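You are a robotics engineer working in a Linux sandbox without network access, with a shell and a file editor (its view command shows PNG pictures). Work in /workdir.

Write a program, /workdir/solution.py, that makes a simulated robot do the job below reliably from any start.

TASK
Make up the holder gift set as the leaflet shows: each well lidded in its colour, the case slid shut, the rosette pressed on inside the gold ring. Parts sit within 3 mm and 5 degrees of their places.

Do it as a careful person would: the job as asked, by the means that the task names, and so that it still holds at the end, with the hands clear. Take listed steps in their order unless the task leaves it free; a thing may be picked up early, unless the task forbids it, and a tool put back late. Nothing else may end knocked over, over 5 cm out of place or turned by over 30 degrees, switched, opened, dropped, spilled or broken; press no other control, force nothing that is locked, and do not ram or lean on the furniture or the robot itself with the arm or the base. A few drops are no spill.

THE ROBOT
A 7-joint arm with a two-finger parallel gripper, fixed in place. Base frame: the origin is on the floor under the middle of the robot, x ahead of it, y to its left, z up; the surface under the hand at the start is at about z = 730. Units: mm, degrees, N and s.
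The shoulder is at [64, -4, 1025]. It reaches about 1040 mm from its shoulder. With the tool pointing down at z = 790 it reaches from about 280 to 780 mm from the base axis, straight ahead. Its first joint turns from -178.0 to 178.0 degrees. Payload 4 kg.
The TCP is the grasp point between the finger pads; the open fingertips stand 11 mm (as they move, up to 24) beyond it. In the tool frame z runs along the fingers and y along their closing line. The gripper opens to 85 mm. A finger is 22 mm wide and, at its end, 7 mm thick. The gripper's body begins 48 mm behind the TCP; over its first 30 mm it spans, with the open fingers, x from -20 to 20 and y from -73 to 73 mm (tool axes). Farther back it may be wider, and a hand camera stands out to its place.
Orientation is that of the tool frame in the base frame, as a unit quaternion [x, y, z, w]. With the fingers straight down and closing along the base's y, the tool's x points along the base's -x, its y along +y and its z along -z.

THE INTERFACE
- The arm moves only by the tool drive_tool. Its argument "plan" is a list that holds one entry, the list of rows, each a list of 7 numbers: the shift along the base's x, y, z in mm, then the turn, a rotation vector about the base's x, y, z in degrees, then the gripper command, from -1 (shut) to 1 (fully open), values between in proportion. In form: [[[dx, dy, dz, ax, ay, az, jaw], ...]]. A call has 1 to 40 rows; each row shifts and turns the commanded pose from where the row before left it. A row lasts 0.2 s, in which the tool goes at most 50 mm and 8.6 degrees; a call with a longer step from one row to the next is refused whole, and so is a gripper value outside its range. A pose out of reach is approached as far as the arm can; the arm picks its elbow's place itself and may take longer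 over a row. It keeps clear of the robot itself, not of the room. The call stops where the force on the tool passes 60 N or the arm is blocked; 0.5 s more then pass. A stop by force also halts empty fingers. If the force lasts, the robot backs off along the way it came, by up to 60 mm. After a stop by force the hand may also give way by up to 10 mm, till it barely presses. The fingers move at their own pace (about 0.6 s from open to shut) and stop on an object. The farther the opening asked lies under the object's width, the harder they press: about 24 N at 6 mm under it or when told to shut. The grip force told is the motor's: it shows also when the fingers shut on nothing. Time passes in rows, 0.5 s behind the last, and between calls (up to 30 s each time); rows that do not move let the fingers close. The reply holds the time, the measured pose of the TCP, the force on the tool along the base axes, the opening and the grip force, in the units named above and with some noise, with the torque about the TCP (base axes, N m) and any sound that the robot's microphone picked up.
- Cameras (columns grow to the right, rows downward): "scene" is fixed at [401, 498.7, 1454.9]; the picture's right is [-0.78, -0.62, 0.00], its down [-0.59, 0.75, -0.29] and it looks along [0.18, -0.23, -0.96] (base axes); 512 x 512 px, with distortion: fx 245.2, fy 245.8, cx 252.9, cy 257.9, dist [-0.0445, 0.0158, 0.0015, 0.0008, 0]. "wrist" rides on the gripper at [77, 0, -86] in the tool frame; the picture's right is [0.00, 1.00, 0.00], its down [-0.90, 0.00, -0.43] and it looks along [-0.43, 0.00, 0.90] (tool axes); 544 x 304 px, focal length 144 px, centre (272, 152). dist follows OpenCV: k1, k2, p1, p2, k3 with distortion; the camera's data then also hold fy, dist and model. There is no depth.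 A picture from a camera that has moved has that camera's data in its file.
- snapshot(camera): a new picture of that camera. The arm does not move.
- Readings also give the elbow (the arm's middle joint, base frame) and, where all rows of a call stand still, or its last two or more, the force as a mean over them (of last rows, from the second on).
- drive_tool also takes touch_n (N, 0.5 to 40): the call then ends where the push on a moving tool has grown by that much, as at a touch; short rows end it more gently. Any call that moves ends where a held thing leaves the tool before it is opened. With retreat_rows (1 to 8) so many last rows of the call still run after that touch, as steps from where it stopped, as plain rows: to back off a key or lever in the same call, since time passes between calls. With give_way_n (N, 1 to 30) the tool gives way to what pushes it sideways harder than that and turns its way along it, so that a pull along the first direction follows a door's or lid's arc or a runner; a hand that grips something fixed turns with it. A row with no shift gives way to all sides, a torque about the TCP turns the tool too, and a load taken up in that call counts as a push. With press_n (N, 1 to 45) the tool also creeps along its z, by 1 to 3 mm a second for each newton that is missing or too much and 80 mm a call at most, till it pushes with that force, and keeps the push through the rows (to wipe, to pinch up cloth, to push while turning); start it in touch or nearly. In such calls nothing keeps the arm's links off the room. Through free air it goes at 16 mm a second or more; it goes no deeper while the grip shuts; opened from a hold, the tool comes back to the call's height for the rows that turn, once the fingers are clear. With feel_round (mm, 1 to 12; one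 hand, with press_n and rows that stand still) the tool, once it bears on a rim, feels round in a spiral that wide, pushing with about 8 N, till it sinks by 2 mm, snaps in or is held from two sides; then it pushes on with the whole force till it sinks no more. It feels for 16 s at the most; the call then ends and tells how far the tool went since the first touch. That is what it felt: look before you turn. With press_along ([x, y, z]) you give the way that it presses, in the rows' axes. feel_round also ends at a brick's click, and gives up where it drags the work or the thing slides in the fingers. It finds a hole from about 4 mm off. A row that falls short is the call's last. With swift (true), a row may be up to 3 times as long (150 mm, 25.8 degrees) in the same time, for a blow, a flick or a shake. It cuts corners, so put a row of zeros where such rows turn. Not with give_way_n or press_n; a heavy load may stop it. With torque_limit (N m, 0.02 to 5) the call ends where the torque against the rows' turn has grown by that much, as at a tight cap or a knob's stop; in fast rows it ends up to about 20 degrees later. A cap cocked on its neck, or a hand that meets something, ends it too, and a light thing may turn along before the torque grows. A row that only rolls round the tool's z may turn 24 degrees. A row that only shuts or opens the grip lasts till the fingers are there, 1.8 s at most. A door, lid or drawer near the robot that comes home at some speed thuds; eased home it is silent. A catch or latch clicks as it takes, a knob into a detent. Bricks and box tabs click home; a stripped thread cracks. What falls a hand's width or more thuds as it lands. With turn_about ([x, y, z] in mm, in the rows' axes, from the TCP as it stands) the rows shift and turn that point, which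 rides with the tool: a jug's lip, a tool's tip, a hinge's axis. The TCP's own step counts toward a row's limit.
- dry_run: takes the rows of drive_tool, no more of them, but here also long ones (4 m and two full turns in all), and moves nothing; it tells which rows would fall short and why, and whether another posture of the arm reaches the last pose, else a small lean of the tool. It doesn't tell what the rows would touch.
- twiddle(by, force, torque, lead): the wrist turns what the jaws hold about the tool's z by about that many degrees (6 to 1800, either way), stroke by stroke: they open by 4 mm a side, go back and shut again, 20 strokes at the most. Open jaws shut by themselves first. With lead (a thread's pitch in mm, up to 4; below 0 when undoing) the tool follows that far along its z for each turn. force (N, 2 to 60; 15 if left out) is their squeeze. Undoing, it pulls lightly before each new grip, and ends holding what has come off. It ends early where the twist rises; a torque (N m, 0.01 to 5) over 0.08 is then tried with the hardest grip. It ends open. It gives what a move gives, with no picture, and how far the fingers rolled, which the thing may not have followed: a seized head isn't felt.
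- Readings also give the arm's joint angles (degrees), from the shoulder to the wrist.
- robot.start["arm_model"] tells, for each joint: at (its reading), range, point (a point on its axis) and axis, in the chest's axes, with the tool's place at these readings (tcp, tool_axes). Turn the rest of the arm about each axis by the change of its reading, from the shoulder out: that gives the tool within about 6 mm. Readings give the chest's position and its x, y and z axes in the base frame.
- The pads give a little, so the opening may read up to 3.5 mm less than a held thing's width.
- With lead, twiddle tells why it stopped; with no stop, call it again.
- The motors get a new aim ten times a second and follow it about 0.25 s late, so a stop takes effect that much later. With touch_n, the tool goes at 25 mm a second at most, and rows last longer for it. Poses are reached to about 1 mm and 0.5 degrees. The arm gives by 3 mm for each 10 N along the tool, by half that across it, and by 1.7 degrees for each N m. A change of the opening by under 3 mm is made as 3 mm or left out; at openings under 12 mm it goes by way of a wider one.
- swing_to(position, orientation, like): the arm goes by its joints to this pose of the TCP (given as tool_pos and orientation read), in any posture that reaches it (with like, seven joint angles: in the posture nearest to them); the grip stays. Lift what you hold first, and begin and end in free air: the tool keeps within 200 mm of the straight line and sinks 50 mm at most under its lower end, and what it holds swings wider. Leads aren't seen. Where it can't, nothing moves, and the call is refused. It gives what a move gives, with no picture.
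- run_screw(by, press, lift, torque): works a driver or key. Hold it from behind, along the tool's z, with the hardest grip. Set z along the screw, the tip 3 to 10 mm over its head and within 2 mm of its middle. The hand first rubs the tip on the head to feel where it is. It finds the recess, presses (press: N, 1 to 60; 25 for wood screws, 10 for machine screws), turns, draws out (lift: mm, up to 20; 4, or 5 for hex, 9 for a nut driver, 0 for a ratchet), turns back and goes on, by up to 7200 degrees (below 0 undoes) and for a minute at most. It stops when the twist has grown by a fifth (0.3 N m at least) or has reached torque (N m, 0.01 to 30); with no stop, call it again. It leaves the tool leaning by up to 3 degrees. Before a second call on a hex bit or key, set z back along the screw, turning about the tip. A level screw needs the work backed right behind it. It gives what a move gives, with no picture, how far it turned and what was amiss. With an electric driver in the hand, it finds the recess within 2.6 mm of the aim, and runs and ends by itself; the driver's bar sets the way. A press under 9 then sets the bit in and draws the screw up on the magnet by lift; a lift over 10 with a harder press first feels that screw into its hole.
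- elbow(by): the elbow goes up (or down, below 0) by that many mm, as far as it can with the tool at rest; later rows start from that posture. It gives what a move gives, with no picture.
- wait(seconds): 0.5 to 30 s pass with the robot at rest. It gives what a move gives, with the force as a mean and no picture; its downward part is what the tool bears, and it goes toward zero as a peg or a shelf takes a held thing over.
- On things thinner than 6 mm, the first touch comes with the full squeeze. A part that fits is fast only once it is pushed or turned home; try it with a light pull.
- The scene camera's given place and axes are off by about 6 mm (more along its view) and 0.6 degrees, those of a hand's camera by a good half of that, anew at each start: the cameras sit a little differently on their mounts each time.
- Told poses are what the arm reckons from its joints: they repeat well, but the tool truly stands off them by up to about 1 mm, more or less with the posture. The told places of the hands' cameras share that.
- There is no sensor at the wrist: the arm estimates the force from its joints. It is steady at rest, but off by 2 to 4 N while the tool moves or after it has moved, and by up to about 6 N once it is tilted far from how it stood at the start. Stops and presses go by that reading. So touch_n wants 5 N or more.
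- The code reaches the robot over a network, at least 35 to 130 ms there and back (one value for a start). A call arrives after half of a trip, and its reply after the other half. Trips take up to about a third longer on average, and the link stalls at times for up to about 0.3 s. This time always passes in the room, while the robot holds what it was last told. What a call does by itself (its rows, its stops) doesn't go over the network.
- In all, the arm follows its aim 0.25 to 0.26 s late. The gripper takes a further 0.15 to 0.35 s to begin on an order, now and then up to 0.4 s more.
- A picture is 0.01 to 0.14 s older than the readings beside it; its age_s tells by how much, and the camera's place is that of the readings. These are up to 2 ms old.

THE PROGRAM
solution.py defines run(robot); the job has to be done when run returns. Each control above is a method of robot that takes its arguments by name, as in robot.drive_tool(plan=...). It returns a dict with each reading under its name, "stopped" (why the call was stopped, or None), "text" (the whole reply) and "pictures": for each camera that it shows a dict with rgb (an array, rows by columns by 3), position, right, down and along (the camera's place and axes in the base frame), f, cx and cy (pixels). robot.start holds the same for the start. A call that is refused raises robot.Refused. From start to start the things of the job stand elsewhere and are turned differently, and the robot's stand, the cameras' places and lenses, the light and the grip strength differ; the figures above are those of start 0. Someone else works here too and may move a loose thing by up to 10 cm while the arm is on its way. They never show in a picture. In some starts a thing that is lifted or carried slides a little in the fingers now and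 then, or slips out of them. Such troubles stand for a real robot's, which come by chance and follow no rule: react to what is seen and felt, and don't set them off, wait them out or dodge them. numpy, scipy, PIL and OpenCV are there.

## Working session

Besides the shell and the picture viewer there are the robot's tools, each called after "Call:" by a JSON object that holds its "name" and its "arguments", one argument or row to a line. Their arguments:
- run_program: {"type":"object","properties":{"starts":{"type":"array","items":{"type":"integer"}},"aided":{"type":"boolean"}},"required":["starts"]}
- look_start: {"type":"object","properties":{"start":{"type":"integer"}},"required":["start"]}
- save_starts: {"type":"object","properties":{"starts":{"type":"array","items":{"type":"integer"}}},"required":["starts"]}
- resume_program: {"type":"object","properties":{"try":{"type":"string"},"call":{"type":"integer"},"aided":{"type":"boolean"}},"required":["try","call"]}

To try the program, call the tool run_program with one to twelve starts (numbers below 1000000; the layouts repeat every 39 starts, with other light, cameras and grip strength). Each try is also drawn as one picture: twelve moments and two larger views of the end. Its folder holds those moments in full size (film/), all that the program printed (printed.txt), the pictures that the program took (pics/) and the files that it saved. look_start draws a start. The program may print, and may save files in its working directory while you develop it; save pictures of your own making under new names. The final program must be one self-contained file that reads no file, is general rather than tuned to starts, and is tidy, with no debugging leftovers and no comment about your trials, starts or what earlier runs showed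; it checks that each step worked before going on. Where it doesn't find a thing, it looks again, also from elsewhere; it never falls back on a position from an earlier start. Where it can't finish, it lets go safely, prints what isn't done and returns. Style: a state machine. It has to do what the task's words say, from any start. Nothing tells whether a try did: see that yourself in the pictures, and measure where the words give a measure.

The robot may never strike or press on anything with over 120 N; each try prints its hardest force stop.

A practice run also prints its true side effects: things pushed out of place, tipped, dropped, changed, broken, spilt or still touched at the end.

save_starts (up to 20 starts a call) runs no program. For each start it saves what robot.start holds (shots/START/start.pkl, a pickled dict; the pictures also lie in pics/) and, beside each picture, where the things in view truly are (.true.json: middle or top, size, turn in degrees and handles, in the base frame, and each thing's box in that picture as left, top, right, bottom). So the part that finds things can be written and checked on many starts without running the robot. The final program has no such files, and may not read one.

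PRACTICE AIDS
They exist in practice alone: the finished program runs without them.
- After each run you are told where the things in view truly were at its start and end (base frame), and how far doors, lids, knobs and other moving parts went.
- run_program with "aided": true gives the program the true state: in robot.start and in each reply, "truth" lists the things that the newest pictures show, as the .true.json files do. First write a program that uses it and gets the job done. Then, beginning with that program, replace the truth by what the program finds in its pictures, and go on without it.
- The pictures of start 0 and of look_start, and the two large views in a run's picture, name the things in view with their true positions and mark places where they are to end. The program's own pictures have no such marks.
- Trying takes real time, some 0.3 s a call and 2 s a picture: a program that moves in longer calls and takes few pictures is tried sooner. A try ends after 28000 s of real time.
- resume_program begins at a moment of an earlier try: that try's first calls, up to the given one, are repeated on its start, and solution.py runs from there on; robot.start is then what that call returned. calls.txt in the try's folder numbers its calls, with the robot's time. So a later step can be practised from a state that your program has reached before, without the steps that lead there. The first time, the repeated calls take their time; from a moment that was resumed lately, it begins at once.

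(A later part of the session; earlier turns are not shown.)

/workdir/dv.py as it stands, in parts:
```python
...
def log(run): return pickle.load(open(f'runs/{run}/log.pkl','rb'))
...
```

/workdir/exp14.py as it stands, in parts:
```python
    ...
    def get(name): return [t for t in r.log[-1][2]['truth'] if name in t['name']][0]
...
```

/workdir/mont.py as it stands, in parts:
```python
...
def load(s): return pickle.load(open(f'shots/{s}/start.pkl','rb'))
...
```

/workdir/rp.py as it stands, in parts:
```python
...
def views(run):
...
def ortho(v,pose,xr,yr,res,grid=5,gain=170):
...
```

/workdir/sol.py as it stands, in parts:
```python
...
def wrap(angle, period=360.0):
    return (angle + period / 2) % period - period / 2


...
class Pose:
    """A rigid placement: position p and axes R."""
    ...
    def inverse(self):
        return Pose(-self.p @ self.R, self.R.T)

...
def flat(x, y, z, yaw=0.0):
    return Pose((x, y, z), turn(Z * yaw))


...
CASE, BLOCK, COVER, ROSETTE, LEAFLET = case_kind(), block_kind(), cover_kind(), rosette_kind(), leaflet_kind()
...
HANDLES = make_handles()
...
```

```bash
cd /workdir; cut -c1-330 runs/050_start1/notes.txt
```

```text
[252]   before [-1. -0. -0.] [-0.9  1.3  0.1] [ 3.2 -0. ] 0 -162.00 ring [-1.9  0.7]
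[255]   probe [30.2 -0.9 27.9] [ 0.3  2.5 -0.5] [ 3.2 -0. ] 0 -162.00 ring [-1.9  0.7]
[257]   probe [29.2 -0.7 28. ] [ 0.5  3.  -0.5] [ 3.2 -0. ] 0 -162.00 ring [-1.9  0.7]
[259]   probe [28.6 -0.7 28.3] [ 2.3  3.3 -0.4] [ 3.2 -0. ] 0 -162.00 ring [-1.9  0.7]
[265]   before [1. 0. 0.] [-1.  -0.1  0.9] [ 3.2 -0. ] 0 -162.00 ring [-1.9  0.7]
[268]   probe [-30.8  -0.5  27.1] [-1.9  0.2  0.1] [ 3.2 -0. ] 0 -162.00 ring [-1.9  0.7]
[270]   probe [-29.8  -0.1  26.9] [-1.4  0.1  0.2] [ 3.2 -0. ] 0 -162.00 ring [-1.2 -0.1]
[272]   probe [-27.9   0.1  27.3] [-1.7  0.4  0.1] [ 3.2 -0. ] 0 -162.00 ring [ 0.2 -0. ]
[278]   before [-1. -0. -0.] [-1.4  0.1  0.1] [ 3.2 -0. ] 0 -162.00 ring [ 0.2 -0. ]
[281]   probe [30.  -0.2 27.4] [-0.4 -0.5 -0.7] [ 3.2 -0. ] 0 -162.00 ring [ 0.2 -0. ]
[283]   probe [29.2  0.5 27.1] [-0.3 -0.8 -0.8] [ 3.2 -0. ] 0 -162.00 ring [ 0.2 -0. ]
[285]   probe [27.7  0.5 27.7] [ 0.  -1.1 -0.7] [ 3.2 -0. ] 0 -162.00 ring [-1.2 -0.1]
[291]   before [0. 1. 0.] [-0.6 -0.5  0.3] [ 3.2 -0. ] 0 -162.00 ring [-1.2 -0.1]
[294]   probe [  0.8 -30.8  27.6] [-1.4 -2.  -0.8] [ 3.2 -0. ] 0 -162.00 ring [-1.2 -0.1]
[296]   probe [  0.8 -29.6  27.9] [-1.1 -2.4 -0.5] [3.9 0.7] 0 -162.00 ring [-1.2 -0.1]
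[298]   probe [  0.5 -28.6  28.1] [-0.8 -4.7  0.4] [ 3.2 -0. ] 0 -162.00 ring [-0.5  0.7]
[304]   before [-0. -1. -0.] [0.  0.  0.8] [ 3.2 -0. ] 0 -162.00 ring [-0.5  0.7]
[307]   probe [ 0.  30.1 27.1] [-0.  1.  0.] [ 3.2 -0. ] 0 -162.00 ring [-0.5  0.7]
[309]   probe [-0.1 29.4 27.5] [-0.1  0.9  0.1] [ 3.2 -0. ] 0 -162.00 ring [-1.2 -0.1]
[311]   probe [-0.4 28.1 27.1] [-0.4  1.4 -0.1] [ 3.2 -0. ] 0 -162.00 ring [-0.5 -0.8]
[316] press 8 [ 0.3  0.6 -1.1] [-2.4 -1.1  7.4] [ 3.2 -0. ] 0 -162.00 ring [-0.5 -0.8] bow: [383.0, 92.9, 1277.9]|joints allow a turn about the tool's z of: [220.0, -200.0]|chest position: [-0.1, -0.2, 1024.5]|chest axes: [[1.0, 0.0, 0.0002], [0.0, 1.0, 0.0001], [-0.0002, -0.0001, 1.0]]
[321]   before [0. 1. 0.] [-0.1 -0.4  1. ] [ 3.2 -0. ] 0 -162.00 ring [-0.5 -0.8]
[324]   probe [ -0.2 -30.2  27.5] [-0.3 -0.1 -0.1] [ 3.2 -0. ] 0 -162.00 ring [-0.5 -0.8]
[326]   probe [  0.1 -28.7  27.8] [-0.1 -0.3 -0.4] [ 3.2 -0. ] 0 -162.00 ring [-0.5  0.7]
[328]   probe [  0.3 -28.1  27.9] [ 0.3 -2.3  0.4] [ 3.2 -0. ] 0 -162.00 ring [-0.5  0.7]
[334]   before [-0. -1. -0.] [-0.6 -0.5  0.9] [ 3.2 -0. ] 0 -162.00 ring [-0.5  0.7]
[337]   probe [-0.1 30.  27.5] [-1.2 -0.5 -1.1] [ 3.2 -0. ] 0 -162.00 ring [-0.5  0.7]
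[339]   probe [-0.2 29.  27.7] [-1.9 -0.9 -1.3] [ 3.2 -0. ] 0 -162.00 ring [-0.5  0.7]
[341]   probe [-0.7 27.8 27.5] [-2.1 -0.4 -1.3] [ 3.2 -0. ] 0 -162.00 ring [-0.5 -0.8]
[346] press 16 [ 1.   0.6 -1.2] [-3.5 -2.1 15.7] [ 3.2 -0. ] 0 -162.00 ring [-0.5 -0.8] bow: [381.8, 92.8, 1278.9]|joints allow a turn about the tool's z of: [220.0, -200.0]|chest position: [-0.2, -0.3, 1024.5]|chest axes: [[1.0, 0.0, 0.0003], [0.0, 1.0, 0.0002], [-0.0003, -0.0002, 1.0]]
[351]   before [-0. -1. -0.] [-0.8 -0.1 -0.1] [ 3.2 -0. ] 0 -162.00 ring [-0.5 -0.8]
[354]   probe [-0.9 31.  27.7] [-0.   0.3 -0.4] [ 3.2 -0. ] 0 -162.00 ring [-0.5 -0.8]
[356]   probe [-0.5 29.3 27.7] [-0.5  0.1 -1.2] [ 3.2 -0. ] 0 -162.00 ring [-0.5 -0.8]
[358]   probe [-0.7 28.6 27.8] [-1.1  1.4 -0.1] [ 3.2 -0. ] 0 -162.00 ring [-0.5 -0.8]
[364]   before [0. 1. 0.] [-0.5 -1.2  0.7] [ 3.2 -0. ] 0 -162.00 ring [-0.5 -0.8]
[367]   probe [ -0.4 -30.4  27.1] [ 0.5 -2.3 -0.6] [ 3.2 -0. ] 0 -162.00 ring [-0.5 -0.8]
[369]   probe [  0.2 -29.6  27.1] [-0.3 -2.3 -0.9] [ 3.2 -0. ] 0 -162.00 ring [-0.5 -0.8]
[371]   probe [  0.2 -28.4  27.3] [ 0.4 -3.  -0.1] [ 3.2 -0. ] 0 -162.00 ring [-0.5  0.7]
[376] press 24 [ 1.2  0.5 -1.4] [-7.  -4.1 23.6] [ 3.2 -0. ] 0 -162.00 ring [-0.5  0.7] bow: [382.0, 96.1, 1279.0]|joints allow a turn about the tool's z of: [220.0, -200.0]|chest position: [-0.4, -0.4, 1024.5]|chest axes: [[1.0, 0.0, 0.0006], [0.0, 1.0, 0.0003], [-0.0006, -0.0003, 1.0]]
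[381]   before [0. 1. 0.] [-0.2 -0.6  1.3] [ 3.2 -0. ] 0 -162.00 ring [-0.5  0.7]
[384]   probe [  0.1 -31.2  27.2] [-0.7 -1.7 -0.4] [ 3.2 -0. ] 0 -162.00 ring [-0.5  0.7]
[386]   probe [  0.4 -29.8  27.4] [ 0.1 -2.7 -0.3] [ 3.2 -0. ] 0 -162.00 ring [-0.5  0.7]
[388]   probe [  0.7 -29.5  27.4] [-1.1 -4.3 -0.3] [ 3.2 -0. ] 0 -162.00 ring [-0.5  0.7]
[394]   before [-0. -1. -0.] [-0.5  0.5  0.5] [ 3.2 -0. ] 0 -162.00 ring [-0.5  0.7]
[397]   probe [-0.3 30.4 27.4] [-0.3  0.7 -1. ] [ 3.2 -0. ] 0 -162.00 ring [-0.5  0.7]
[399]   probe [-0.2 29.3 27.3] [-0.8  0.6 -1.3] [ 3.2 -0. ] 0 -162.00 ring [-0.5  0.7]
[401]   probe [-0.5 27.8 27.5] [-0.7  0.8 -0.6] [ 3.2 -0. ] 0 -162.00 ring [-0.5 -0.8]
[406] press 30 [ 1.   1.4 -1.6] [-7.2 -4.  30.4] [2.5 0.7] 0 -162.00 ring [ 0.2 -0. ] bow: [379.1, 97.8, 1281.1]|joints allow a turn about the tool's z of: [220.0, -200.0]|chest position: [-0.9, -0.4, 1024.8]|chest axes: [[1.0, 0.0, 0.0007], [0.0, 1.0, 0.0004], [-0.0007, -0.0004, 1.0]]
[411]   before [-0. -1. -0.] [0.2 0.4 0.7] [2.5 0.7] 0 -162.00 ring [ 0.2 -0. ]
[414]   probe [ 0.2 29.6 27.9] [-0.2  0.9 -0.9] [2.5 0.7] 0 -162.00 ring [ 0.2 -0. ]
[416]   probe [-0.4 28.9 27.8] [-0.1  0.7 -1. ] [2.5 0.7] 0 -162.00 ring [ 0.2 -0. ]
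[418]   probe [-0.5 27.6 28. ] [-0.1  1.8 -0.9] [3.9 0.7] 0 -162.00 ring [-0.5 -0.8]
[424]   before [0. 1. 0.] [-0.9  0.6  1.9] [3.9 0.7] 0 -162.00 ring [-0.5 -0.8]
[427]   probe [ -0.  -30.3  27.1] [-0.3 -0.7 -0.7] [3.9 0.7] 0 -162.00 ring [-0.5 -0.8]
[429]   probe [  0.5 -28.8  27.2] [-0.4 -1.6  0.1] [3.9 0.7] 0 -162.00 ring [-0.5  0.7]
[431]   probe [  0.6 -28.6  27. ] [-0.3 -3.2  0.7] [3.9 0.7] 0 -162.00 ring [-0.5  0.7]
```

```bash
cd /workdir
for s in 1 2 3 4 6 8; do echo "## $s"; grep -A14 "== shut" runs/042_start$s/notes.txt | grep "home\|result"; sed -n '/== pinch/,$p' runs/042_start$s/notes.txt | grep -v "==" | cut -c1-150; done; python3 sm.py 042 | grep "END\|^#" | cut -c1-100
```

```text
## 1
[202]   home [-9.   0.5 67.3] [ 4.9 -5.3 -0.2]
[206]   result 0.77 [-0.7  0.3  0.6] [ 0.  -0.1 -0. ] ERR [ 1.2 -0.4  0.2] yaw -0.1 tilt 0
[237]   squeeze 44.50 44.90 0.10
[238]   squeeze 41.30 41.90 0.00
[239]   squeeze 38.10 39.60 3.60
[243]   over ERR [-0.4 -1.6  0.3] yaw 3.2 tilt 8
[245]   touch [-0.1  0.1 -1.1] [-1.7  0.6  1.5]
[249]   result [ 3.3 -1.6  0. ] ERR [ 1.3 -2.   0.6] yaw -18.1 tilt 0 | place ERR [-2.  -0.4  0.6] yaw -18.1 tilt 0
[252]   pressed [ 0.5  0.7 -1.2] [-2.4  0.1 11.9]
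[255]   result [ 3.3 -1.5  0. ] ERR [ 1.4 -1.9  0.6] yaw -18.1 tilt 0 | place ERR [-2.  -0.4  0.6] yaw -18.1 tilt 0
## 2
[204]   home [-8.3 -0.5 68.1] [ 6.9 -4.1 -4.4]
[208]   result 0.83 [-0.7 -0.1  0.3] [-0.  -0.1 -0. ] ERR [-0.2  0.3 -0.1] yaw -0.2 tilt 0
[268]   squeeze 44.50 44.50 0.10
[269]   squeeze 41.30 41.20 0.10
[270]   squeeze 38.10 40.00 4.00
[274]   over ERR [-1.7 -1.8  0.3] yaw -0.7 tilt 8
[276]   touch [-0.7  0.3 -0.7] [ 1.4 -3.2 -2.6]
[280]   result [ 2.9 -0.4  0. ] ERR [ 1.  -0.1  0.6] yaw 21.8 tilt 0 | place ERR [-1.9  0.3  0.6] yaw 21.8 tilt 0
[283]   pressed [ 0.3 -0.2 -0.7] [-1.9 -1.9 11.8]
[286]   result [3.4 0.  0. ] ERR [ 0.7 -0.4  0.6] yaw 21.8 tilt 0 | place ERR [-2.7 -0.4  0.6] yaw 21.8 tilt 0
## 3
[226]   home [-7.7 -0.3 67.8] [ 6.5 -6.1 -2.7]
[230]   result 0.82 [-0.5 -0.1  0.2] [-0.   0.1 -0. ] ERR [-0.5 -0.2 -0.2] yaw 0.0 tilt 0
[254]   squeeze 44.50 44.30 0.10
[255]   squeeze 41.30 41.60 0.10
[256]   squeeze 38.10 38.90 3.20
[260]   over ERR [-0.6  0.5  0.2] yaw -1.5 tilt 8
[262]   touch [ 0.1  0.2 -0.7] [ 0.9 -2.9  1.5]
[266]   result [1.2 0.4 0. ] ERR [-1.1  0.2  0.6] yaw 21.0 tilt 1 | place ERR [-2.3 -0.2  0.6] yaw 21.0 tilt 1
[269]   pressed [ 1.1  0.5 -1.1] [ 1.1 -4.2 11.3]
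[273]   result [1.4 0.8 0. ] ERR [-0.8  0.6  0.6] yaw 21.0 tilt 1 | place ERR [-2.3 -0.2  0.6] yaw 21.0 tilt 1
## 4
[206]   home [-9.8 -0.4 68.5] [ 6.  -3.8  0.2]
[210]   result 0.83 [-0.8 -0.6  0.5] [ 0.  -0.1 -0. ] ERR [1.9 0.8 0.1] yaw -0.2 tilt 0
[257]   seen rosette 0.82488585 [-236.1 -261.7    0. ] ERR [0.3 0.5 0.5] yaw 9.3 tilt 0
[257]   edge 0.98 [0. 0. 0.] [0.  0.  0.1]
[257]   inset 13.75
[262]   squeeze 44.50 44.90 0.00
[263]   squeeze 41.30 42.20 0.20
[264]   squeeze 38.10 40.10 3.70
[268]   over ERR [-0.6 -1.3  0.7] yaw -0.5 tilt 8
[270]   touch [ 0.3  0.1 -2. ] [1.2 0.  2.9]
[274]   result [0.5 0.8 0. ] ERR [ 1.3 -0.6  0.6] yaw 21.8 tilt 0 | place ERR [ 0.9 -1.4  0.6] yaw 21.8 tilt 0
[277]   pressed [ 0.4  0.3 -1.2] [ 1.9 -1.3 11. ]
[280]   result [0.3 1.3 0. ] ERR [ 1.1 -0.1  0.6] yaw 21.8 tilt 0 | place ERR [ 0.9 -1.4  0.6] yaw 21.8 tilt 0
## 6
[214]   home [-7.7 -0.1 66.1] [ 4.6 -4.5  0.2]
[218]   result 0.82 [-0.7 -0.3  0.2] [ 0.  -0.1 -0.1] ERR [ 0.4  1.1 -0.1] yaw -0.3 tilt 0
[285]   squeeze 44.50 44.90 0.00
[286]   squeeze 41.30 41.70 0.10
[287]   squeeze 38.10 39.30 3.90
[291]   over ERR [-1.   0.4  0.3] yaw -10.3 tilt 8
[293]   touch [ 0.3 -0.4 -1.1] [-2.8 -1.8  5.4]
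[297]   result [ 2.7 -2.5  0. ] ERR [ 0.6 -2.1  0.6] yaw 9.7 tilt 0 | place ERR [-2.1  0.4  0.6] yaw 9.7 tilt 0
[300]   pressed [ 0.3  0.9 -0.6] [-3.1 -3.1 12.6]
[304]   result [ 2.9 -1.6  0. ] ERR [ 0.8 -1.2  0.6] yaw 9.7 tilt 0 | place ERR [-2.1  0.4  0.6] yaw 9.7 tilt 0
## 8
[225]   home [-8.3 -0.5 68.3] [ 1.6 -4.1 -0.4]
[229]   result 0.78 [-0.7 -0.5  0. ] [-0.  -0.1 -0. ] ERR [ 0.2  0.9 -0.4] yaw -0.1 tilt 0
[242]   squeeze 44.50 45.00 0.00
[243]   squeeze 41.30 41.50 0.10
[244]   squeeze 38.10 39.10 3.50
[248]   over ERR [-1.6 -0.   0.4] yaw 0.3 tilt 8
[250]   touch [-0.8 -1.3 -0.8] [-1.4 -1.8  0.7]
[254]   result [ 2.7 -1.5  0. ] ERR [-0.4 -0.6  0.6] yaw -22.1 tilt 1 | place ERR [-3.   0.9  0.6] yaw -22.1 tilt 1
[257]   pressed [ 1.2  1.  -0.7] [-3.6 -3.3 12.3]
[260]   result [ 2.8 -1.4  0. ] ERR [-0.3 -0.4  0.6] yaw -22.1 tilt 0 | place ERR [-3.   0.9  0.6] yaw -22.1 tilt 0
# 042_start1 {'herd': 6} 
    END rosette-ring [3.2 0. ] cover-case [-0.4  1.4]
# 042_start2 {'herd': 10, 'hunt': 1} 
    END rosette-ring [3.2 0. ] cover-case [-1.1  0.7]
# 042_start3 {'grasp': 11, 'carry': 11, 'hunt': 2, 'rest': 1, 'herd': 4} 
    END rosette-ring [1.8 0. ] cover-case [-0.4  0. ]
# 042_start4 {'herd': 7, 'hunt': 1, 'pinch': 2} 
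    END rosette-ring [0.4 1.4] cover-case [-0.4  0. ]
# 042_start5 {'grasp': 11, 'carry': 11, 'recover': 1, 'herd': 12, 'hunt': 2} Stopped: no success wit
    END rosette-ring [-223.1 -179.6] cover-case [-0.4 -1.4]
# 042_start6 {'grasp': 11, 'herd': 14} 
    END rosette-ring [3.2 0. ] cover-case [-0.4  0. ]
# 042_start7 {'herd': 5, 'hunt': 1} Stopped: the arm is blocked; Not done: rosette pressed on; 
    END rosette-ring [-234.4 -257.4] cover-case [-0.4  0. ]
# 042_start8 {'grasp': 12, 'carry': 12, 'rest': 1, 'recover': 2, 'herd': 2} 
    END rosette-ring [3.2 0. ] cover-case [-0.4 -1.4]
```

```bash
cd /workdir; cat dv.py rp.py; cat > t13.py <<'E'
import pickle,numpy as np,cv2
ims=[]
for s,c in ((1,243),(2,274),(3,260),(4,268),(6,291),(8,248)):
    L=pickle.load(open(f'runs/042_start{s}/log.pkl','rb'))
    im=L[c][2]['pictures']['wrist']['rgb']
    ims.append(cv2.resize(im[60:300,150:400],None,fx=2.4,fy=2.4,interpolation=cv2.INTER_CUBIC))
cv2.imwrite('view/v.png',np.vstack([np.hstack(ims[:3]),np.hstack(ims[3:])])[...,::-1])
E
python3 t13.py
```

```text
import pickle,cv2,numpy as np,glob,json
def log(run): return pickle.load(open(f'runs/{run}/log.pkl','rb'))
def pics(run): return [o['pictures']['wrist'] for n,k,o in log(run) if n=='snapshot']
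def grid(ims,cols,out='view/v.png',sc=1,label=True):
    ims=[cv2.resize(i,None,fx=sc,fy=sc,interpolation=cv2.INTER_CUBIC if sc>1 else cv2.INTER_AREA) for i in ims]
    h=max(i.shape[0] for i in ims);w=max(i.shape[1] for i in ims)
    ims=[np.pad(i,((0,h-i.shape[0]),(0,w-i.shape[1]),(0,0))) for i in ims]
    if label:
        for k,i in enumerate(ims): cv2.putText(i,str(label[k] if label is not True else k),(3,16),0,.55,(0,255,255),2)
    while len(ims)%cols: ims.append(ims[0]*0)
    cv2.imwrite(out,np.vstack([np.hstack(ims[i:i+cols]) for i in range(0,len(ims),cols)])[...,::-1])
from sol import *
from dv import *
import re
np.set_printoptions(suppress=True,precision=2,linewidth=160)
def views(run):
    txt=open(f'runs/{run}/notes.txt').read()
    m=re.search(r'case \[(.*?)\] (\S+) \S+ \[(.*?)\]',txt)
    eye=Eye(); L=log(run); out={}; op=85
    for i,(n,k,o) in enumerate(L):
        if 'gripper_width' in o: op=o['gripper_width']
        if n=='snapshot':
            if eye.grey is None: eye.grey=View(o['pictures']['wrist'],eye,op).grey; eye.mount=np.array(m[3].split(','),float)
            v=View(o['pictures']['wrist'],eye,op); v.truth=o.get('truth'); v.rgb=o['pictures']['wrist']['rgb']; v.opening=op; out[i]=v
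    return out,Thing(CASE,flat(*map(float,m[1].split(',')),float(m[2])))
def draw(v,things,sc=2,crop=None,mask=False,allpts=False):
    im=np.clip(v.image*130,0,255)
    if mask: im[v.clear==0]+=(0,0,50)
    im=cv2.resize(np.clip(im,0,255).astype(np.uint8),None,fx=sc,fy=sc,interpolation=cv2.INTER_CUBIC)
    for t in things:
        P=t.pose(t.kind.outline.point); ok=v.sees(P,t.solids)|allpts
        for q in v.project(P[ok]):
            if np.abs(q).max()<3000: cv2.circle(im,tuple(((q+.5)*sc-.5).round().astype(int)),0 if sc<3 else 1,(0,255,255),-1)
    if crop is not None:
        c=((v.project(crop[0]) if len(crop[0])==3 else np.array(crop[0]))*sc).astype(int); w,h=crop[1:]
        a=int(np.clip(c[0]-w//2,0,im.shape[1]-w));b=int(np.clip(c[1]-h//2,0,im.shape[0]-h)); im=im[b:b+h,a:a+w]
    return np.ascontiguousarray(im)
def ortho(v,pose,xr,yr,res,grid=5,gain=170):
    xs=np.arange(xr[0],xr[1],res); ys=np.arange(yr[1],yr[0],-res)
    P=pose(np.stack([*np.meshgrid(xs,ys),np.zeros((len(ys),len(xs)))],-1))
    im=(255*np.clip(v.sample(v.project(P))*gain/255,0,1)**.7).astype(np.uint8)
    if grid:
        for x in np.arange(np.ceil(xr[0]/grid)*grid,xr[1],grid):
            for y in np.arange(np.ceil(yr[0]/grid)*grid,yr[1],grid):
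                cv2.circle(im,(int(round((x-xr[0])/res)),int(round((yr[1]-y)/res))),1,(0,0,255) if (x%10 or y%10) else (0,255,255),-1)
    return im
```

View /workdir/view/v.png

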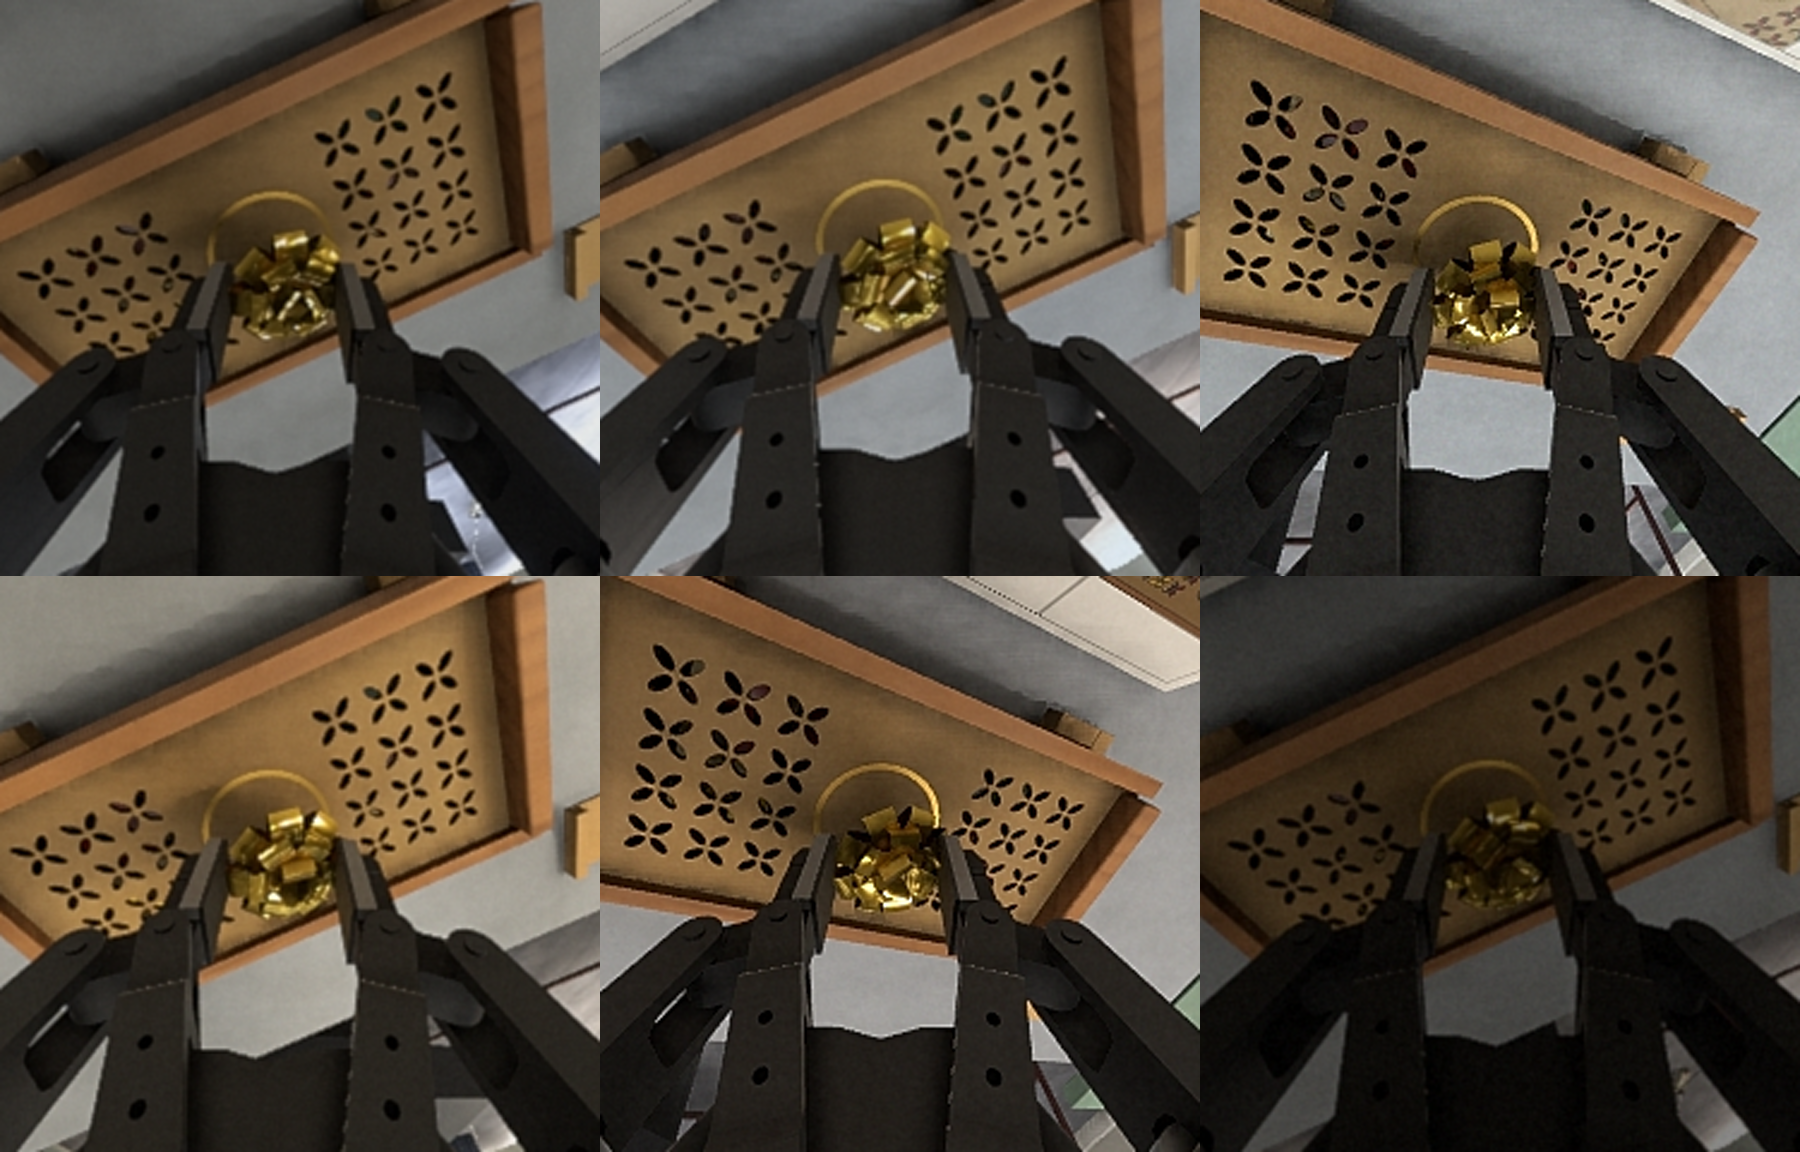

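```bash
cd /workdir; cat > t14.py <<'E'
from rp import *
import sys,glob
for d in sorted(glob.glob(f'runs/{sys.argv[1]}*')):
    txt=open(d+'/notes.txt').read()
    a=re.findall(r'\[(\d+)\] == stick',txt); b=re.findall(r'\[(\d+)\] == press',txt)
    if not b: continue
    a,b=int(a[-1]),int(b[0]); L=pickle.load(open(d+'/log.pkl','rb')); print(d)
    for i in range(a-1,b+1):
        n,k,o=L[i]; t={x['name']:x for x in o.get('truth') or []}.get('stick-on rosette')
        if not t: continue
        P=Pose(o['tool_pos'],Rotation.from_quat(o['orientation']).as_matrix())
        if i==b-2: Pt=P
        print(' ',i,n,o['gripper_width'],P.inverse()(t['centre']),t['tilt'],'lean %.1f'%np.degrees(np.arcsin(P.R[2,1])),'relyaw %.0f'%wrap(t['yaw']-P.yaw,45), Pt.inverse()(t['centre']) if i>b-2 else '')
h=HANDLES[ROSETTE].holds
for c,x in h: print(x.inverse()(Z*10.5))
E
python3 t14.py 042
```

```text
runs/042_start1
  238 drive_tool 41.9 [ 1.66  4.33 15.28] 0 lean 18.0 relyaw -3 
  239 drive_tool 39.6 [ 1.59  4.17 15.54] 0 lean 18.0 relyaw -3 
  240 drive_tool 39.6 [ 0.66  3.94 15.58] 0 lean 18.0 relyaw -3 
  241 drive_tool 39.6 [ 0.94  4.16 14.99] 0 lean 17.8 relyaw -3 
  242 drive_tool 39.6 [ 1.43  3.49 14.86] 8 lean 10.3 relyaw -3 Traceback (most recent call last):
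  File "/workdir/t14.py", line 11, in <module>
    P=Pose(o['tool_pos'],Rotation.from_quat(o['orientation']).as_matrix())
           ~^^^^^^^^^^^^
KeyError: 'tool_pos'
```

```bash
cd /workdir; sed -i "s/if not t: continue/if not t or 'tool_pos' not in o: continue/" t14.py; python3 t14.py 042
```

```text
runs/042_start1
  238 drive_tool 41.9 [ 1.66  4.33 15.28] 0 lean 18.0 relyaw -3 
  239 drive_tool 39.6 [ 1.59  4.17 15.54] 0 lean 18.0 relyaw -3 
  240 drive_tool 39.6 [ 0.66  3.94 15.58] 0 lean 18.0 relyaw -3 
  241 drive_tool 39.6 [ 0.94  4.16 14.99] 0 lean 17.8 relyaw -3 
  242 drive_tool 39.6 [ 1.43  3.49 14.86] 8 lean 10.3 relyaw -3 
  244 drive_tool 39.6 [ 1.64  3.24 14.5 ] 8 lean 10.2 relyaw -3 
  245 drive_tool 39.6 [ 1.37  3.54 13.85] 7 lean 10.3 relyaw -3 
  246 drive_tool 47.5 [ 1.34  3.1  16.82] 0 lean 10.3 relyaw -4 [ 1.38  3.01 16.8 ]
  247 drive_tool 47.5 [ 1.61 -2.09 44.73] 0 lean 10.2 relyaw -4 [ 1.38  3.01 16.8 ]
runs/042_start2
  269 drive_tool 41.2 [ 1.53  3.45 14.92] 0 lean 18.1 relyaw 1 
  270 drive_tool 40.0 [ 1.6   3.19 15.04] 0 lean 18.1 relyaw 1 
  271 drive_tool 40.0 [ 1.39  3.98 14.67] 0 lean 18.1 relyaw 1 
  272 drive_tool 40.0 [ 1.38  3.17 15.22] 0 lean 17.9 relyaw 0 
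  273 drive_tool 40.0 [ 1.98  4.16 14.85] 8 lean 10.0 relyaw 1 
  275 drive_tool 40.0 [ 1.25  3.75 14.88] 8 lean 10.0 relyaw 1 
  276 drive_tool 40.0 [ 1.53  3.06 13.93] 7 lean 9.9 relyaw 1 
  277 drive_tool 48.4 [ 1.14  3.46 17.05] 0 lean 9.9 relyaw 1 [ 1.14  3.46 17.05]
  278 drive_tool 48.4 [ 1.52 -1.15 44.67] 0 lean 9.9 relyaw 1 [ 1.14  3.46 17.05]
runs/042_start3
  255 drive_tool 41.6 [-0.74  3.67 14.85] 0 lean 17.9 relyaw 2 
  256 drive_tool 38.9 [-0.75  3.55 15.14] 0 lean 18.0 relyaw 1 
  257 drive_tool 38.9 [-0.26  4.46 15.33] 0 lean 18.0 relyaw 1 
  258 drive_tool 38.9 [-1.02  4.01 15.17] 0 lean 17.9 relyaw 1 
  259 drive_tool 38.9 [-0.53  4.6  15.37] 8 lean 10.3 relyaw 2 
  261 drive_tool 38.9 [-0.25  4.15 14.26] 8 lean 10.2 relyaw 1 
  262 drive_tool 38.9 [ 0.15  4.35 14.26] 7 lean 9.9 relyaw 1 
  263 drive_tool 48.1 [-0.78  4.21 17.28] 1 lean 9.9 relyaw 1 [-0.78  4.21 17.28]
  264 drive_tool 48.1 [-0.69 -0.92 45.54] 1 lean 10.1 relyaw 1 [-0.78  4.21 17.28]
runs/042_start4
  263 drive_tool 42.2 [-0.31  4.16 15.9 ] 0 lean 17.6 relyaw -1 
  264 drive_tool 40.1 [-0.3   4.09 16.01] 0 lean 17.7 relyaw -1 
  265 drive_tool 40.1 [-0.52  3.7  16.  ] 0 lean 17.8 relyaw -1 
  266 drive_tool 40.1 [-0.13  4.27 15.9 ] 0 lean 18.0 relyaw 0 
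  267 drive_tool 40.1 [-0.75  3.34 14.99] 8 lean 9.8 relyaw 0 
  269 drive_tool 40.1 [-0.3   4.54 15.5 ] 8 lean 9.8 relyaw 0 
  270 drive_tool 40.1 [-0.03  3.52 14.41] 5 lean 9.8 relyaw 0 
  271 drive_tool 48.3 [-0.81 -0.34 15.77] 0 lean 9.8 relyaw 0 [-0.72 -0.3  15.78]
  272 drive_tool 48.3 [-0.39 -5.18 44.06] 0 lean 9.8 relyaw 0 [-0.72 -0.3  15.78]
runs/042_start6
  286 drive_tool 41.7 [-0.42  3.57 15.26] 0 lean 18.1 relyaw 11 
  287 drive_tool 39.3 [-0.46  3.26 15.7 ] 0 lean 18.2 relyaw 10 
  288 drive_tool 39.3 [-0.57  2.84 15.24] 0 lean 18.1 relyaw 11 
  289 drive_tool 39.3 [-0.63  3.85 15.56] 0 lean 18.1 relyaw 11 
  290 drive_tool 39.3 [-0.68  3.11 14.98] 8 lean 10.1 relyaw 11 
  292 drive_tool 39.3 [-0.3   2.92 15.15] 8 lean 10.1 relyaw 11 
  293 drive_tool 39.3 [ 0.1   2.5  14.06] 6 lean 10.1 relyaw 11 
  294 drive_tool 48.8 [-0.58  2.39 17.08] 0 lean 10.1 relyaw 13 [-0.83  2.36 17.08]
  295 drive_tool 48.8 [-0.65 -1.45 42.5 ] 0 lean 10.1 relyaw 13 [-0.83  2.36 17.08]
runs/042_start8
  243 drive_tool 41.5 [ 0.62  3.67 15.7 ] 0 lean 18.0 relyaw 0 
  244 drive_tool 39.1 [ 0.54  3.65 15.92] 0 lean 18.1 relyaw 0 
  245 drive_tool 39.1 [ 0.76  3.19 16.28] 0 lean 18.0 relyaw 0 
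  246 drive_tool 39.1 [ 0.9   4.24 15.78] 0 lean 18.0 relyaw 0 
  247 drive_tool 39.1 [ 0.87  4.52 15.83] 8 lean 10.0 relyaw -0 
  249 drive_tool 39.1 [ 1.5   4.18 15.46] 8 lean 10.0 relyaw -0 
  250 drive_tool 39.1 [ 1.7   4.06 14.73] 6 lean 10.0 relyaw -0 
  251 drive_tool 48.7 [ 1.54  3.68 17.93] 1 lean 10.2 relyaw -0 [ 1.7   3.55 17.69]
  252 drive_tool 48.7 [ 1.49 -1.41 45.57] 1 lean 10.2 relyaw -0 [ 1.7   3.55 17.69]
[ 0.   -3.53 14.53]
[ 0.    3.53 14.53]
```

```bash
cd /workdir; cat > t15.py <<'E'
from rp import *
import sys,glob
ims=[]
for s in (1,2,3,4,6,8):
    V,case=views(f'042_start{s}'); txt=open(f'runs/042_start{s}/notes.txt').read()
    a=int(re.findall(r'\[(\d+)\] == pinch',txt)[-1])
    ks=sorted(V); row=[]
    for k in (ks[-2],ks[-1],max(k for k in ks if k<=a)):
        v=V[k]; t={x['name']:x for x in v.truth}['stick-on rosette']
        p=flat(t['centre'][0],t['centre'][1],t['foot_top_z'][0]+3,t['yaw'])
        im=ortho(v,p,(-36,36),(-36,36),0.25,grid=0,gain=200)
        cv2.circle(im,(144,144),2,(0,255,255),-1); cv2.circle(im,(144,144),88,(0,255,255),1)
        row.append(im)
    ims.append(np.vstack(row))
cv2.imwrite('view/v.png',np.hstack(ims)[...,::-1])
E
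python3 t15.py
```

```text
(no output)
```

View /workdir/view/v.png

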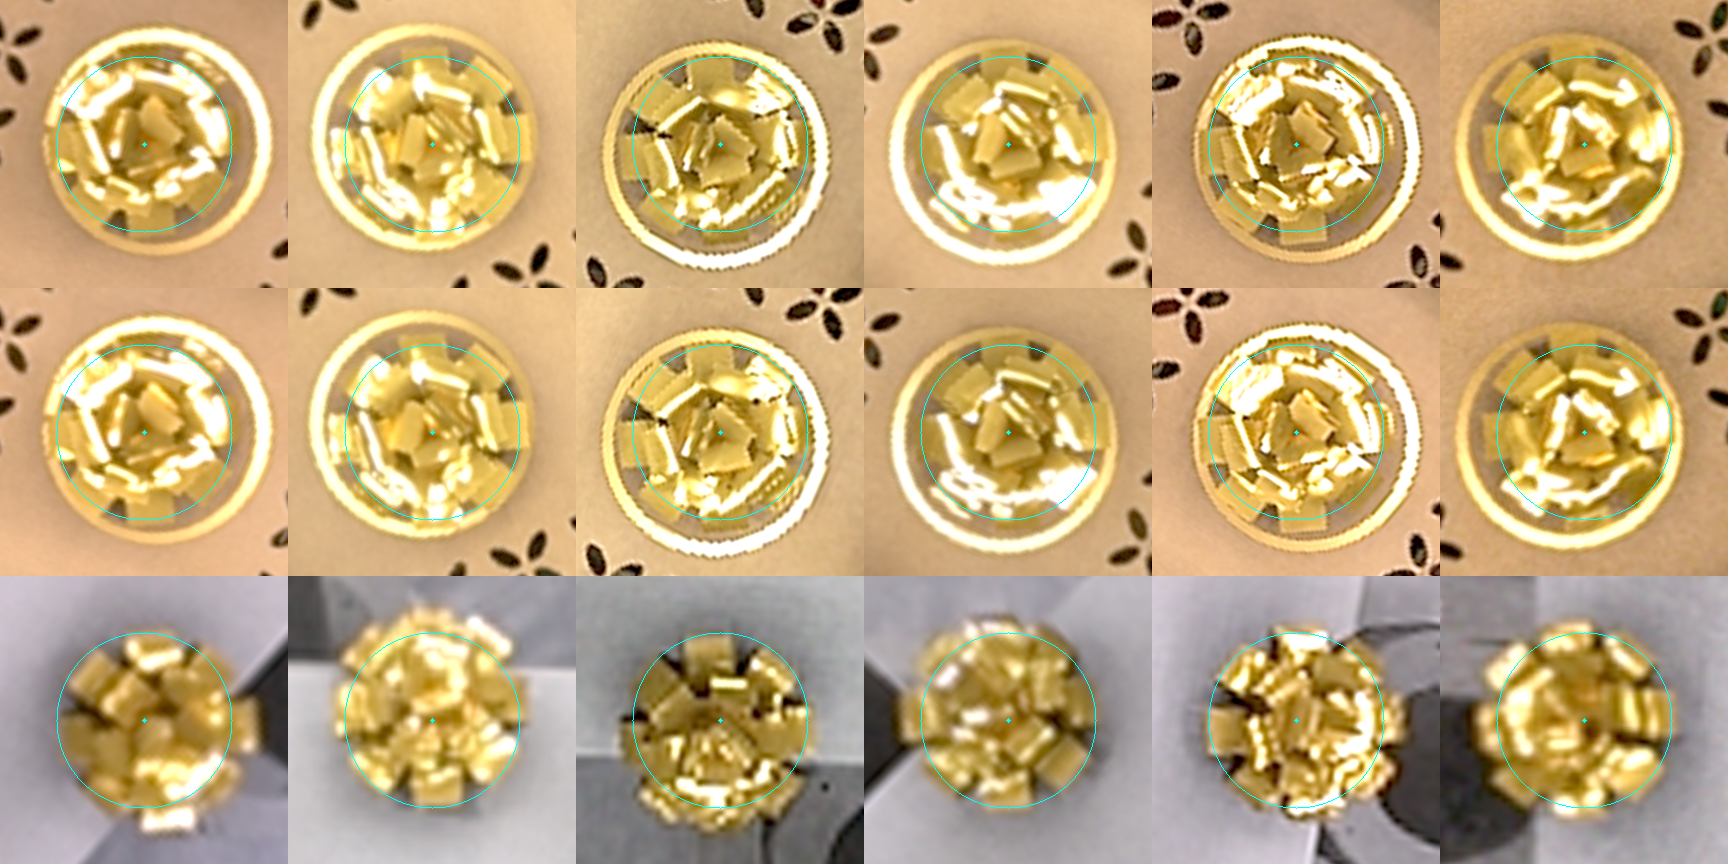

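```bash
cd /workdir; for s in 1 2 3 4 5 6 7 8; do echo "## $s"; grep "seen rosette\|push\|inset\|STOP\|== pinch" runs/042_start$s/notes.txt | sed -n '/seen rosette/,$p' | cut -c1-110 | tail -9; done
```

```text
## 1
[217]   inset 63.96
[217]   push [95.9 -8.4  0. ] tip 0.00
[224]   seen rosette 0.80202866 [-295.2 -216.8    0. ] ERR [ 0.1 -2.   0.5] yaw 4.0 tilt 0
[226]   seen rosette 0.8413773 [-295.2 -216.4    0. ] ERR [ 0.1 -1.5  0.5] yaw 4.0 tilt 0
[226]   inset 59.16
[226]   push [  0.2 -63.2   0. ] tip 0.00
[233]   seen rosette 0.8990402 [-294.6 -262.2    0. ] ERR [ 0.7 -0.6  0.5] yaw 19.7 tilt 0
[233]   inset 13.33
[233] == pinch
## 2
[250]   seen rosette 0.84302783 [-295.2 -208.6    0. ] ERR [-0.8 -1.5  0.5] yaw -12.7 tilt 0
[250]   inset 67.64
[250]   push [ -0.  -71.6   0. ] tip 0.00
[257]   seen rosette 0.8590092 [-294.6 -258.3    0. ] ERR [ 1.  -1.6  0.5] yaw -4.3 tilt 0
[257]   inset 18.19
[257]   push [  0.  -22.2   0. ] tip 0.00
[264]   seen rosette 0.8296368 [-293.4 -262.2    0. ] ERR [ 1.4 -0.5  0.5] yaw 15.7 tilt 0
[264]   inset 14.41
[264] == pinch
## 3
[232]   seen rosette 0.8498517 [-312.7    8.3    0. ] ERR [-1.3  1.5  0.5] yaw 14.7 tilt 0
[232]   inset 284.27
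[232]   push [   0.  -199.8    0. ] tip 15.00
[243]   seen rosette 0.82448703 [-314.3  -26.9    0. ] ERR [-0.7  0.9  0.5] yaw 15.7 tilt 0
[243]   inset 249.09
[243]   push [   0.  -255.6    0. ] tip 10.00
[250]   seen rosette 0.7610878 [-314.6 -263.8    0. ] ERR [-0.8 -1.2  0.5] yaw 14.7 tilt 0
[250]   inset 10.45
[250] == pinch
## 4
[241]   seen rosette 0.8530654 [-236.6 -257.8    0. ] ERR [ 0.5 -0.5  0.5] yaw 17.7 tilt 0
[241]   inset 18.23
[241]   push [ -0.  -22.2   0. ] tip 0.00
[248]   seen rosette 0.8220276 [-236.2 -261.7    0. ] ERR [0.2 0.5 0.5] yaw 17.7 tilt 0
[248]   inset 13.76
[248] == pinch
[257]   seen rosette 0.82488585 [-236.1 -261.7    0. ] ERR [0.3 0.5 0.5] yaw 9.3 tilt 0
[257]   inset 13.75
[257] == pinch
## 5
[259]   seen rosette 0.8522469 [-196.2 -167.     0. ] ERR [-0.7  0.9  0.5] yaw -8.3 tilt 0
[261]   seen rosette 0.80091 [-196.4 -167.8    0. ] ERR [-0.9  0.1  0.5] yaw -8.3 tilt 0
[261]   inset 107.25
[261]   push [-134.7  -56.6    0. ] tip 0.00
[268]   seen rosette 0.8383903 [-211.6 -173.3    0. ] ERR [-1.3  0.9  0.5] yaw -8.3 tilt 0
[270]   seen rosette 0.7792239 [-211.7 -173.6    0. ] ERR [-1.4  0.7  0.5] yaw -8.3 tilt 0
[270]   inset 100.74
[270]   push [-93.8 -51.8   0. ] tip 0.00
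[277]   seen rosette 0.78328705 [-223.9 -179.8    0. ] ERR [-0.1  0.8  0.5] yaw -9.3 tilt 0
## 6
[265]   inset 47.90
[265]   push [  0.1 -51.9   0. ] tip 0.00
[272]   seen rosette 0.8323848 [ -98.1 -241.5    0. ] ERR [ 0.  -0.   0.5] yaw 2.7 tilt 0
[274]   seen rosette 0.8261 [ -98.  -241.7    0. ] ERR [ 0.1 -0.2  0.5] yaw -5.7 tilt 0
[274]   inset 33.51
[274]   push [ -0.1 -37.5   0. ] tip 0.00
[281]   seen rosette 0.8209518 [ -98. -264.    0.] ERR [-0.6 -0.6  0.5] yaw -1.7 tilt 0
[281]   inset 11.24
[281] == pinch
## 7
[227]   seen rosette 0.8084897 [-235.9  143.8    0. ] ERR [1.3 0.7 0.5] yaw 11.7 tilt 0
[227]   inset 416.83
[227]   push [   0.  -199.7    0. ] tip 15.00
[234]   seen rosette 0.8289958 [-235.7  -32.8    0. ] ERR [1.5 0.2 0.5] yaw 16.7 tilt 0
[234]   inset 240.24
[234]   push [   0.  -244.2    0. ] tip 0.00
[241]   seen rosette 0.84229314 [-233.2 -261.3    0. ] ERR [ 2.3 -2.8  0.5] yaw 17.7 tilt 0
[241]   inset 14.56
[241] == pinch
## 8
[231]   seen rosette 0.8097576 [-234.  -52.    0.] ERR [-0.3  2.1  0.5] yaw -0.3 tilt 0
[231]   inset 221.00
[231]   push [  -0. -225.    0.] tip 0.00
[238]   seen rosette 0.83553946 [-233.2 -261.3    0. ] ERR [ 1.  -0.   0.5] yaw 16.7 tilt 0
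[238]   inset 13.83
[238] == pinch
```

```bash
cd /workdir; for r in 041_start0 042_start5 042_start8; do echo "## $r"; grep -B9 -A3 "LOST" runs/$r/notes.txt | cut -c1-150; done; cat tr.py
```

```text
## 041_start0
[177] case slid shut cost 33.45 tip 20.00 lean 0.00 roll -100.37
[178]   seen cover 0.85 [ 286.4 -110.6   11.5] ERR [-0.6 -0.3  0.2] yaw 0.2 tilt 4
[178] == grasp
[180]   down [-0.4  0.5 -0. ] [ 0.  -0.3  0.9]
[181]   grip 11.90 24.00 [-0.3 -0.3  0.6]
[181] == carry
[183]   held cover 0.87 2 [-1.   0.3  0.5] [-0.2  0.2  0.1] 11.90 ERR [-0.6 -0.3 -0. ] yaw 0.1 tilt 4
[184]    STOP stopped in row 31: the held thing left the tool; the commanded pose is now the measured one
[184] == recover
[184]   LOST at [263.4  -4.1 132.2]
[188]   lies ERR [34.4 36.  90.7] yaw 2.2 tilt 18
[188] == choose
[188] == hunt
## 042_start5
[182] == approach
[183] case slid shut cost 21.48 tip 10.00 lean 0.00 roll -59.41
[184]   seen cover 0.82 [ 384.  -102.7   13.7] ERR [-0.6 -0.1 -0.4] yaw 0.5 tilt 5
[184] == grasp
[186]   down [-0.5 -0.9  0.4] [-0.1  1.4 -0.7]
[187]   grip 12.00 31.60 [-0.4  1.2 -0.2]
[187] == carry
[188]    STOP stopped in row 4: the held thing left the tool; the commanded pose is now the measured one
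[188] == recover
[188]   LOST at [ 383.3 -102.2   79.2]
[192]   lies ERR [ 0.7  2.6 65.1] yaw 0.5 tilt 5
[192] == choose
[192] == approach
## 042_start8
[186]   down [ 0.7  0.  -0.3] [ 0.4 -0.3  1.8]
[187]   grip 12.10 35.80 [ 0.5 -0.3  2. ]
[187] == carry
[189]   held cover 0.85 2 [ 0.  -0.7 -0.6] [-0.1 -0.2  0.1] 12.10 ERR [-0.3  0.7  0.1] yaw -0.2 tilt 1
[189] == rest
[189]   rest at [  50. -170.    4.] 0.00
[190]    STOP stopped in row 28: the held thing left the tool; the commanded pose is now the measured one
[190]    SOUND heard: thud
[190] == recover
[190]   LOST at [  60.6 -172.8  132.1]
[194]   lies ERR [-47.   10.4 120.6] yaw 0.1 tilt 3
[194] == choose
[194] == approach
[195] case slid shut cost 35.37 tip 25.00 lean 0.00 roll 41.79
[196]   seen cover 0.81 [ 107.6 -181.6   11.9] ERR [-0.3  1.4  0.7] yaw -0.1 tilt 3
[196] == grasp
[198]   down [ 0.7  0.4 -0.1] [-2.7  0.7  0.1]
[199]   grip 12.10 35.80 [-2.7  0.7  0.3]
[199] == carry
[200]    STOP stopped in row 6: the held thing left the tool; the commanded pose is now the measured one
[200] == recover
[200]   LOST at [ 107.2 -181.7  114.4]
[204]   lies ERR [ -4.3   0.7 103.2] yaw -0.2 tilt 3
[204] == choose
[204] == approach
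import sys
from dv import *
from sol import *
np.set_printoptions(suppress=True,precision=1,linewidth=200)
def show(run,a,b,key):
    L=log(run)
    c=[t for n,k,o in L for t in (o.get('truth') or []) if 'case' in t['name']][0]
    I=flat(*c['centre'][:2],730,-45).inverse()
    p=np.zeros(3)
    for i in range(a,min(b+1,len(L))):
        n,k,o=L[i]
        s=f'{i} {n[:5]} '
        if 'tool_pos' in o:
            p=I(o['tool_pos']); s+=f"{p} op {o['gripper_width']} g {o['grasp_force']} F {I.R@o['wrist_force']} {(o['stopped'] or '')[:45]} n={len(k['plan'][0]) if 'plan' in k else ''}"
        ts=[t for t in (o.get('truth') or []) if key in t['name']]
        if ts:
            t=min(ts,key=lambda t:np.linalg.norm(I(t['centre'])-p)); s+=f" | {I(t['centre'])} yaw {t['yaw']+45:.0f} tilt {t['tilt']} {t['foot_top_z']}"
        print(s)
if __name__=='__main__': show(sys.argv[1],int(sys.argv[2]),int(sys.argv[3]),sys.argv[4])
```

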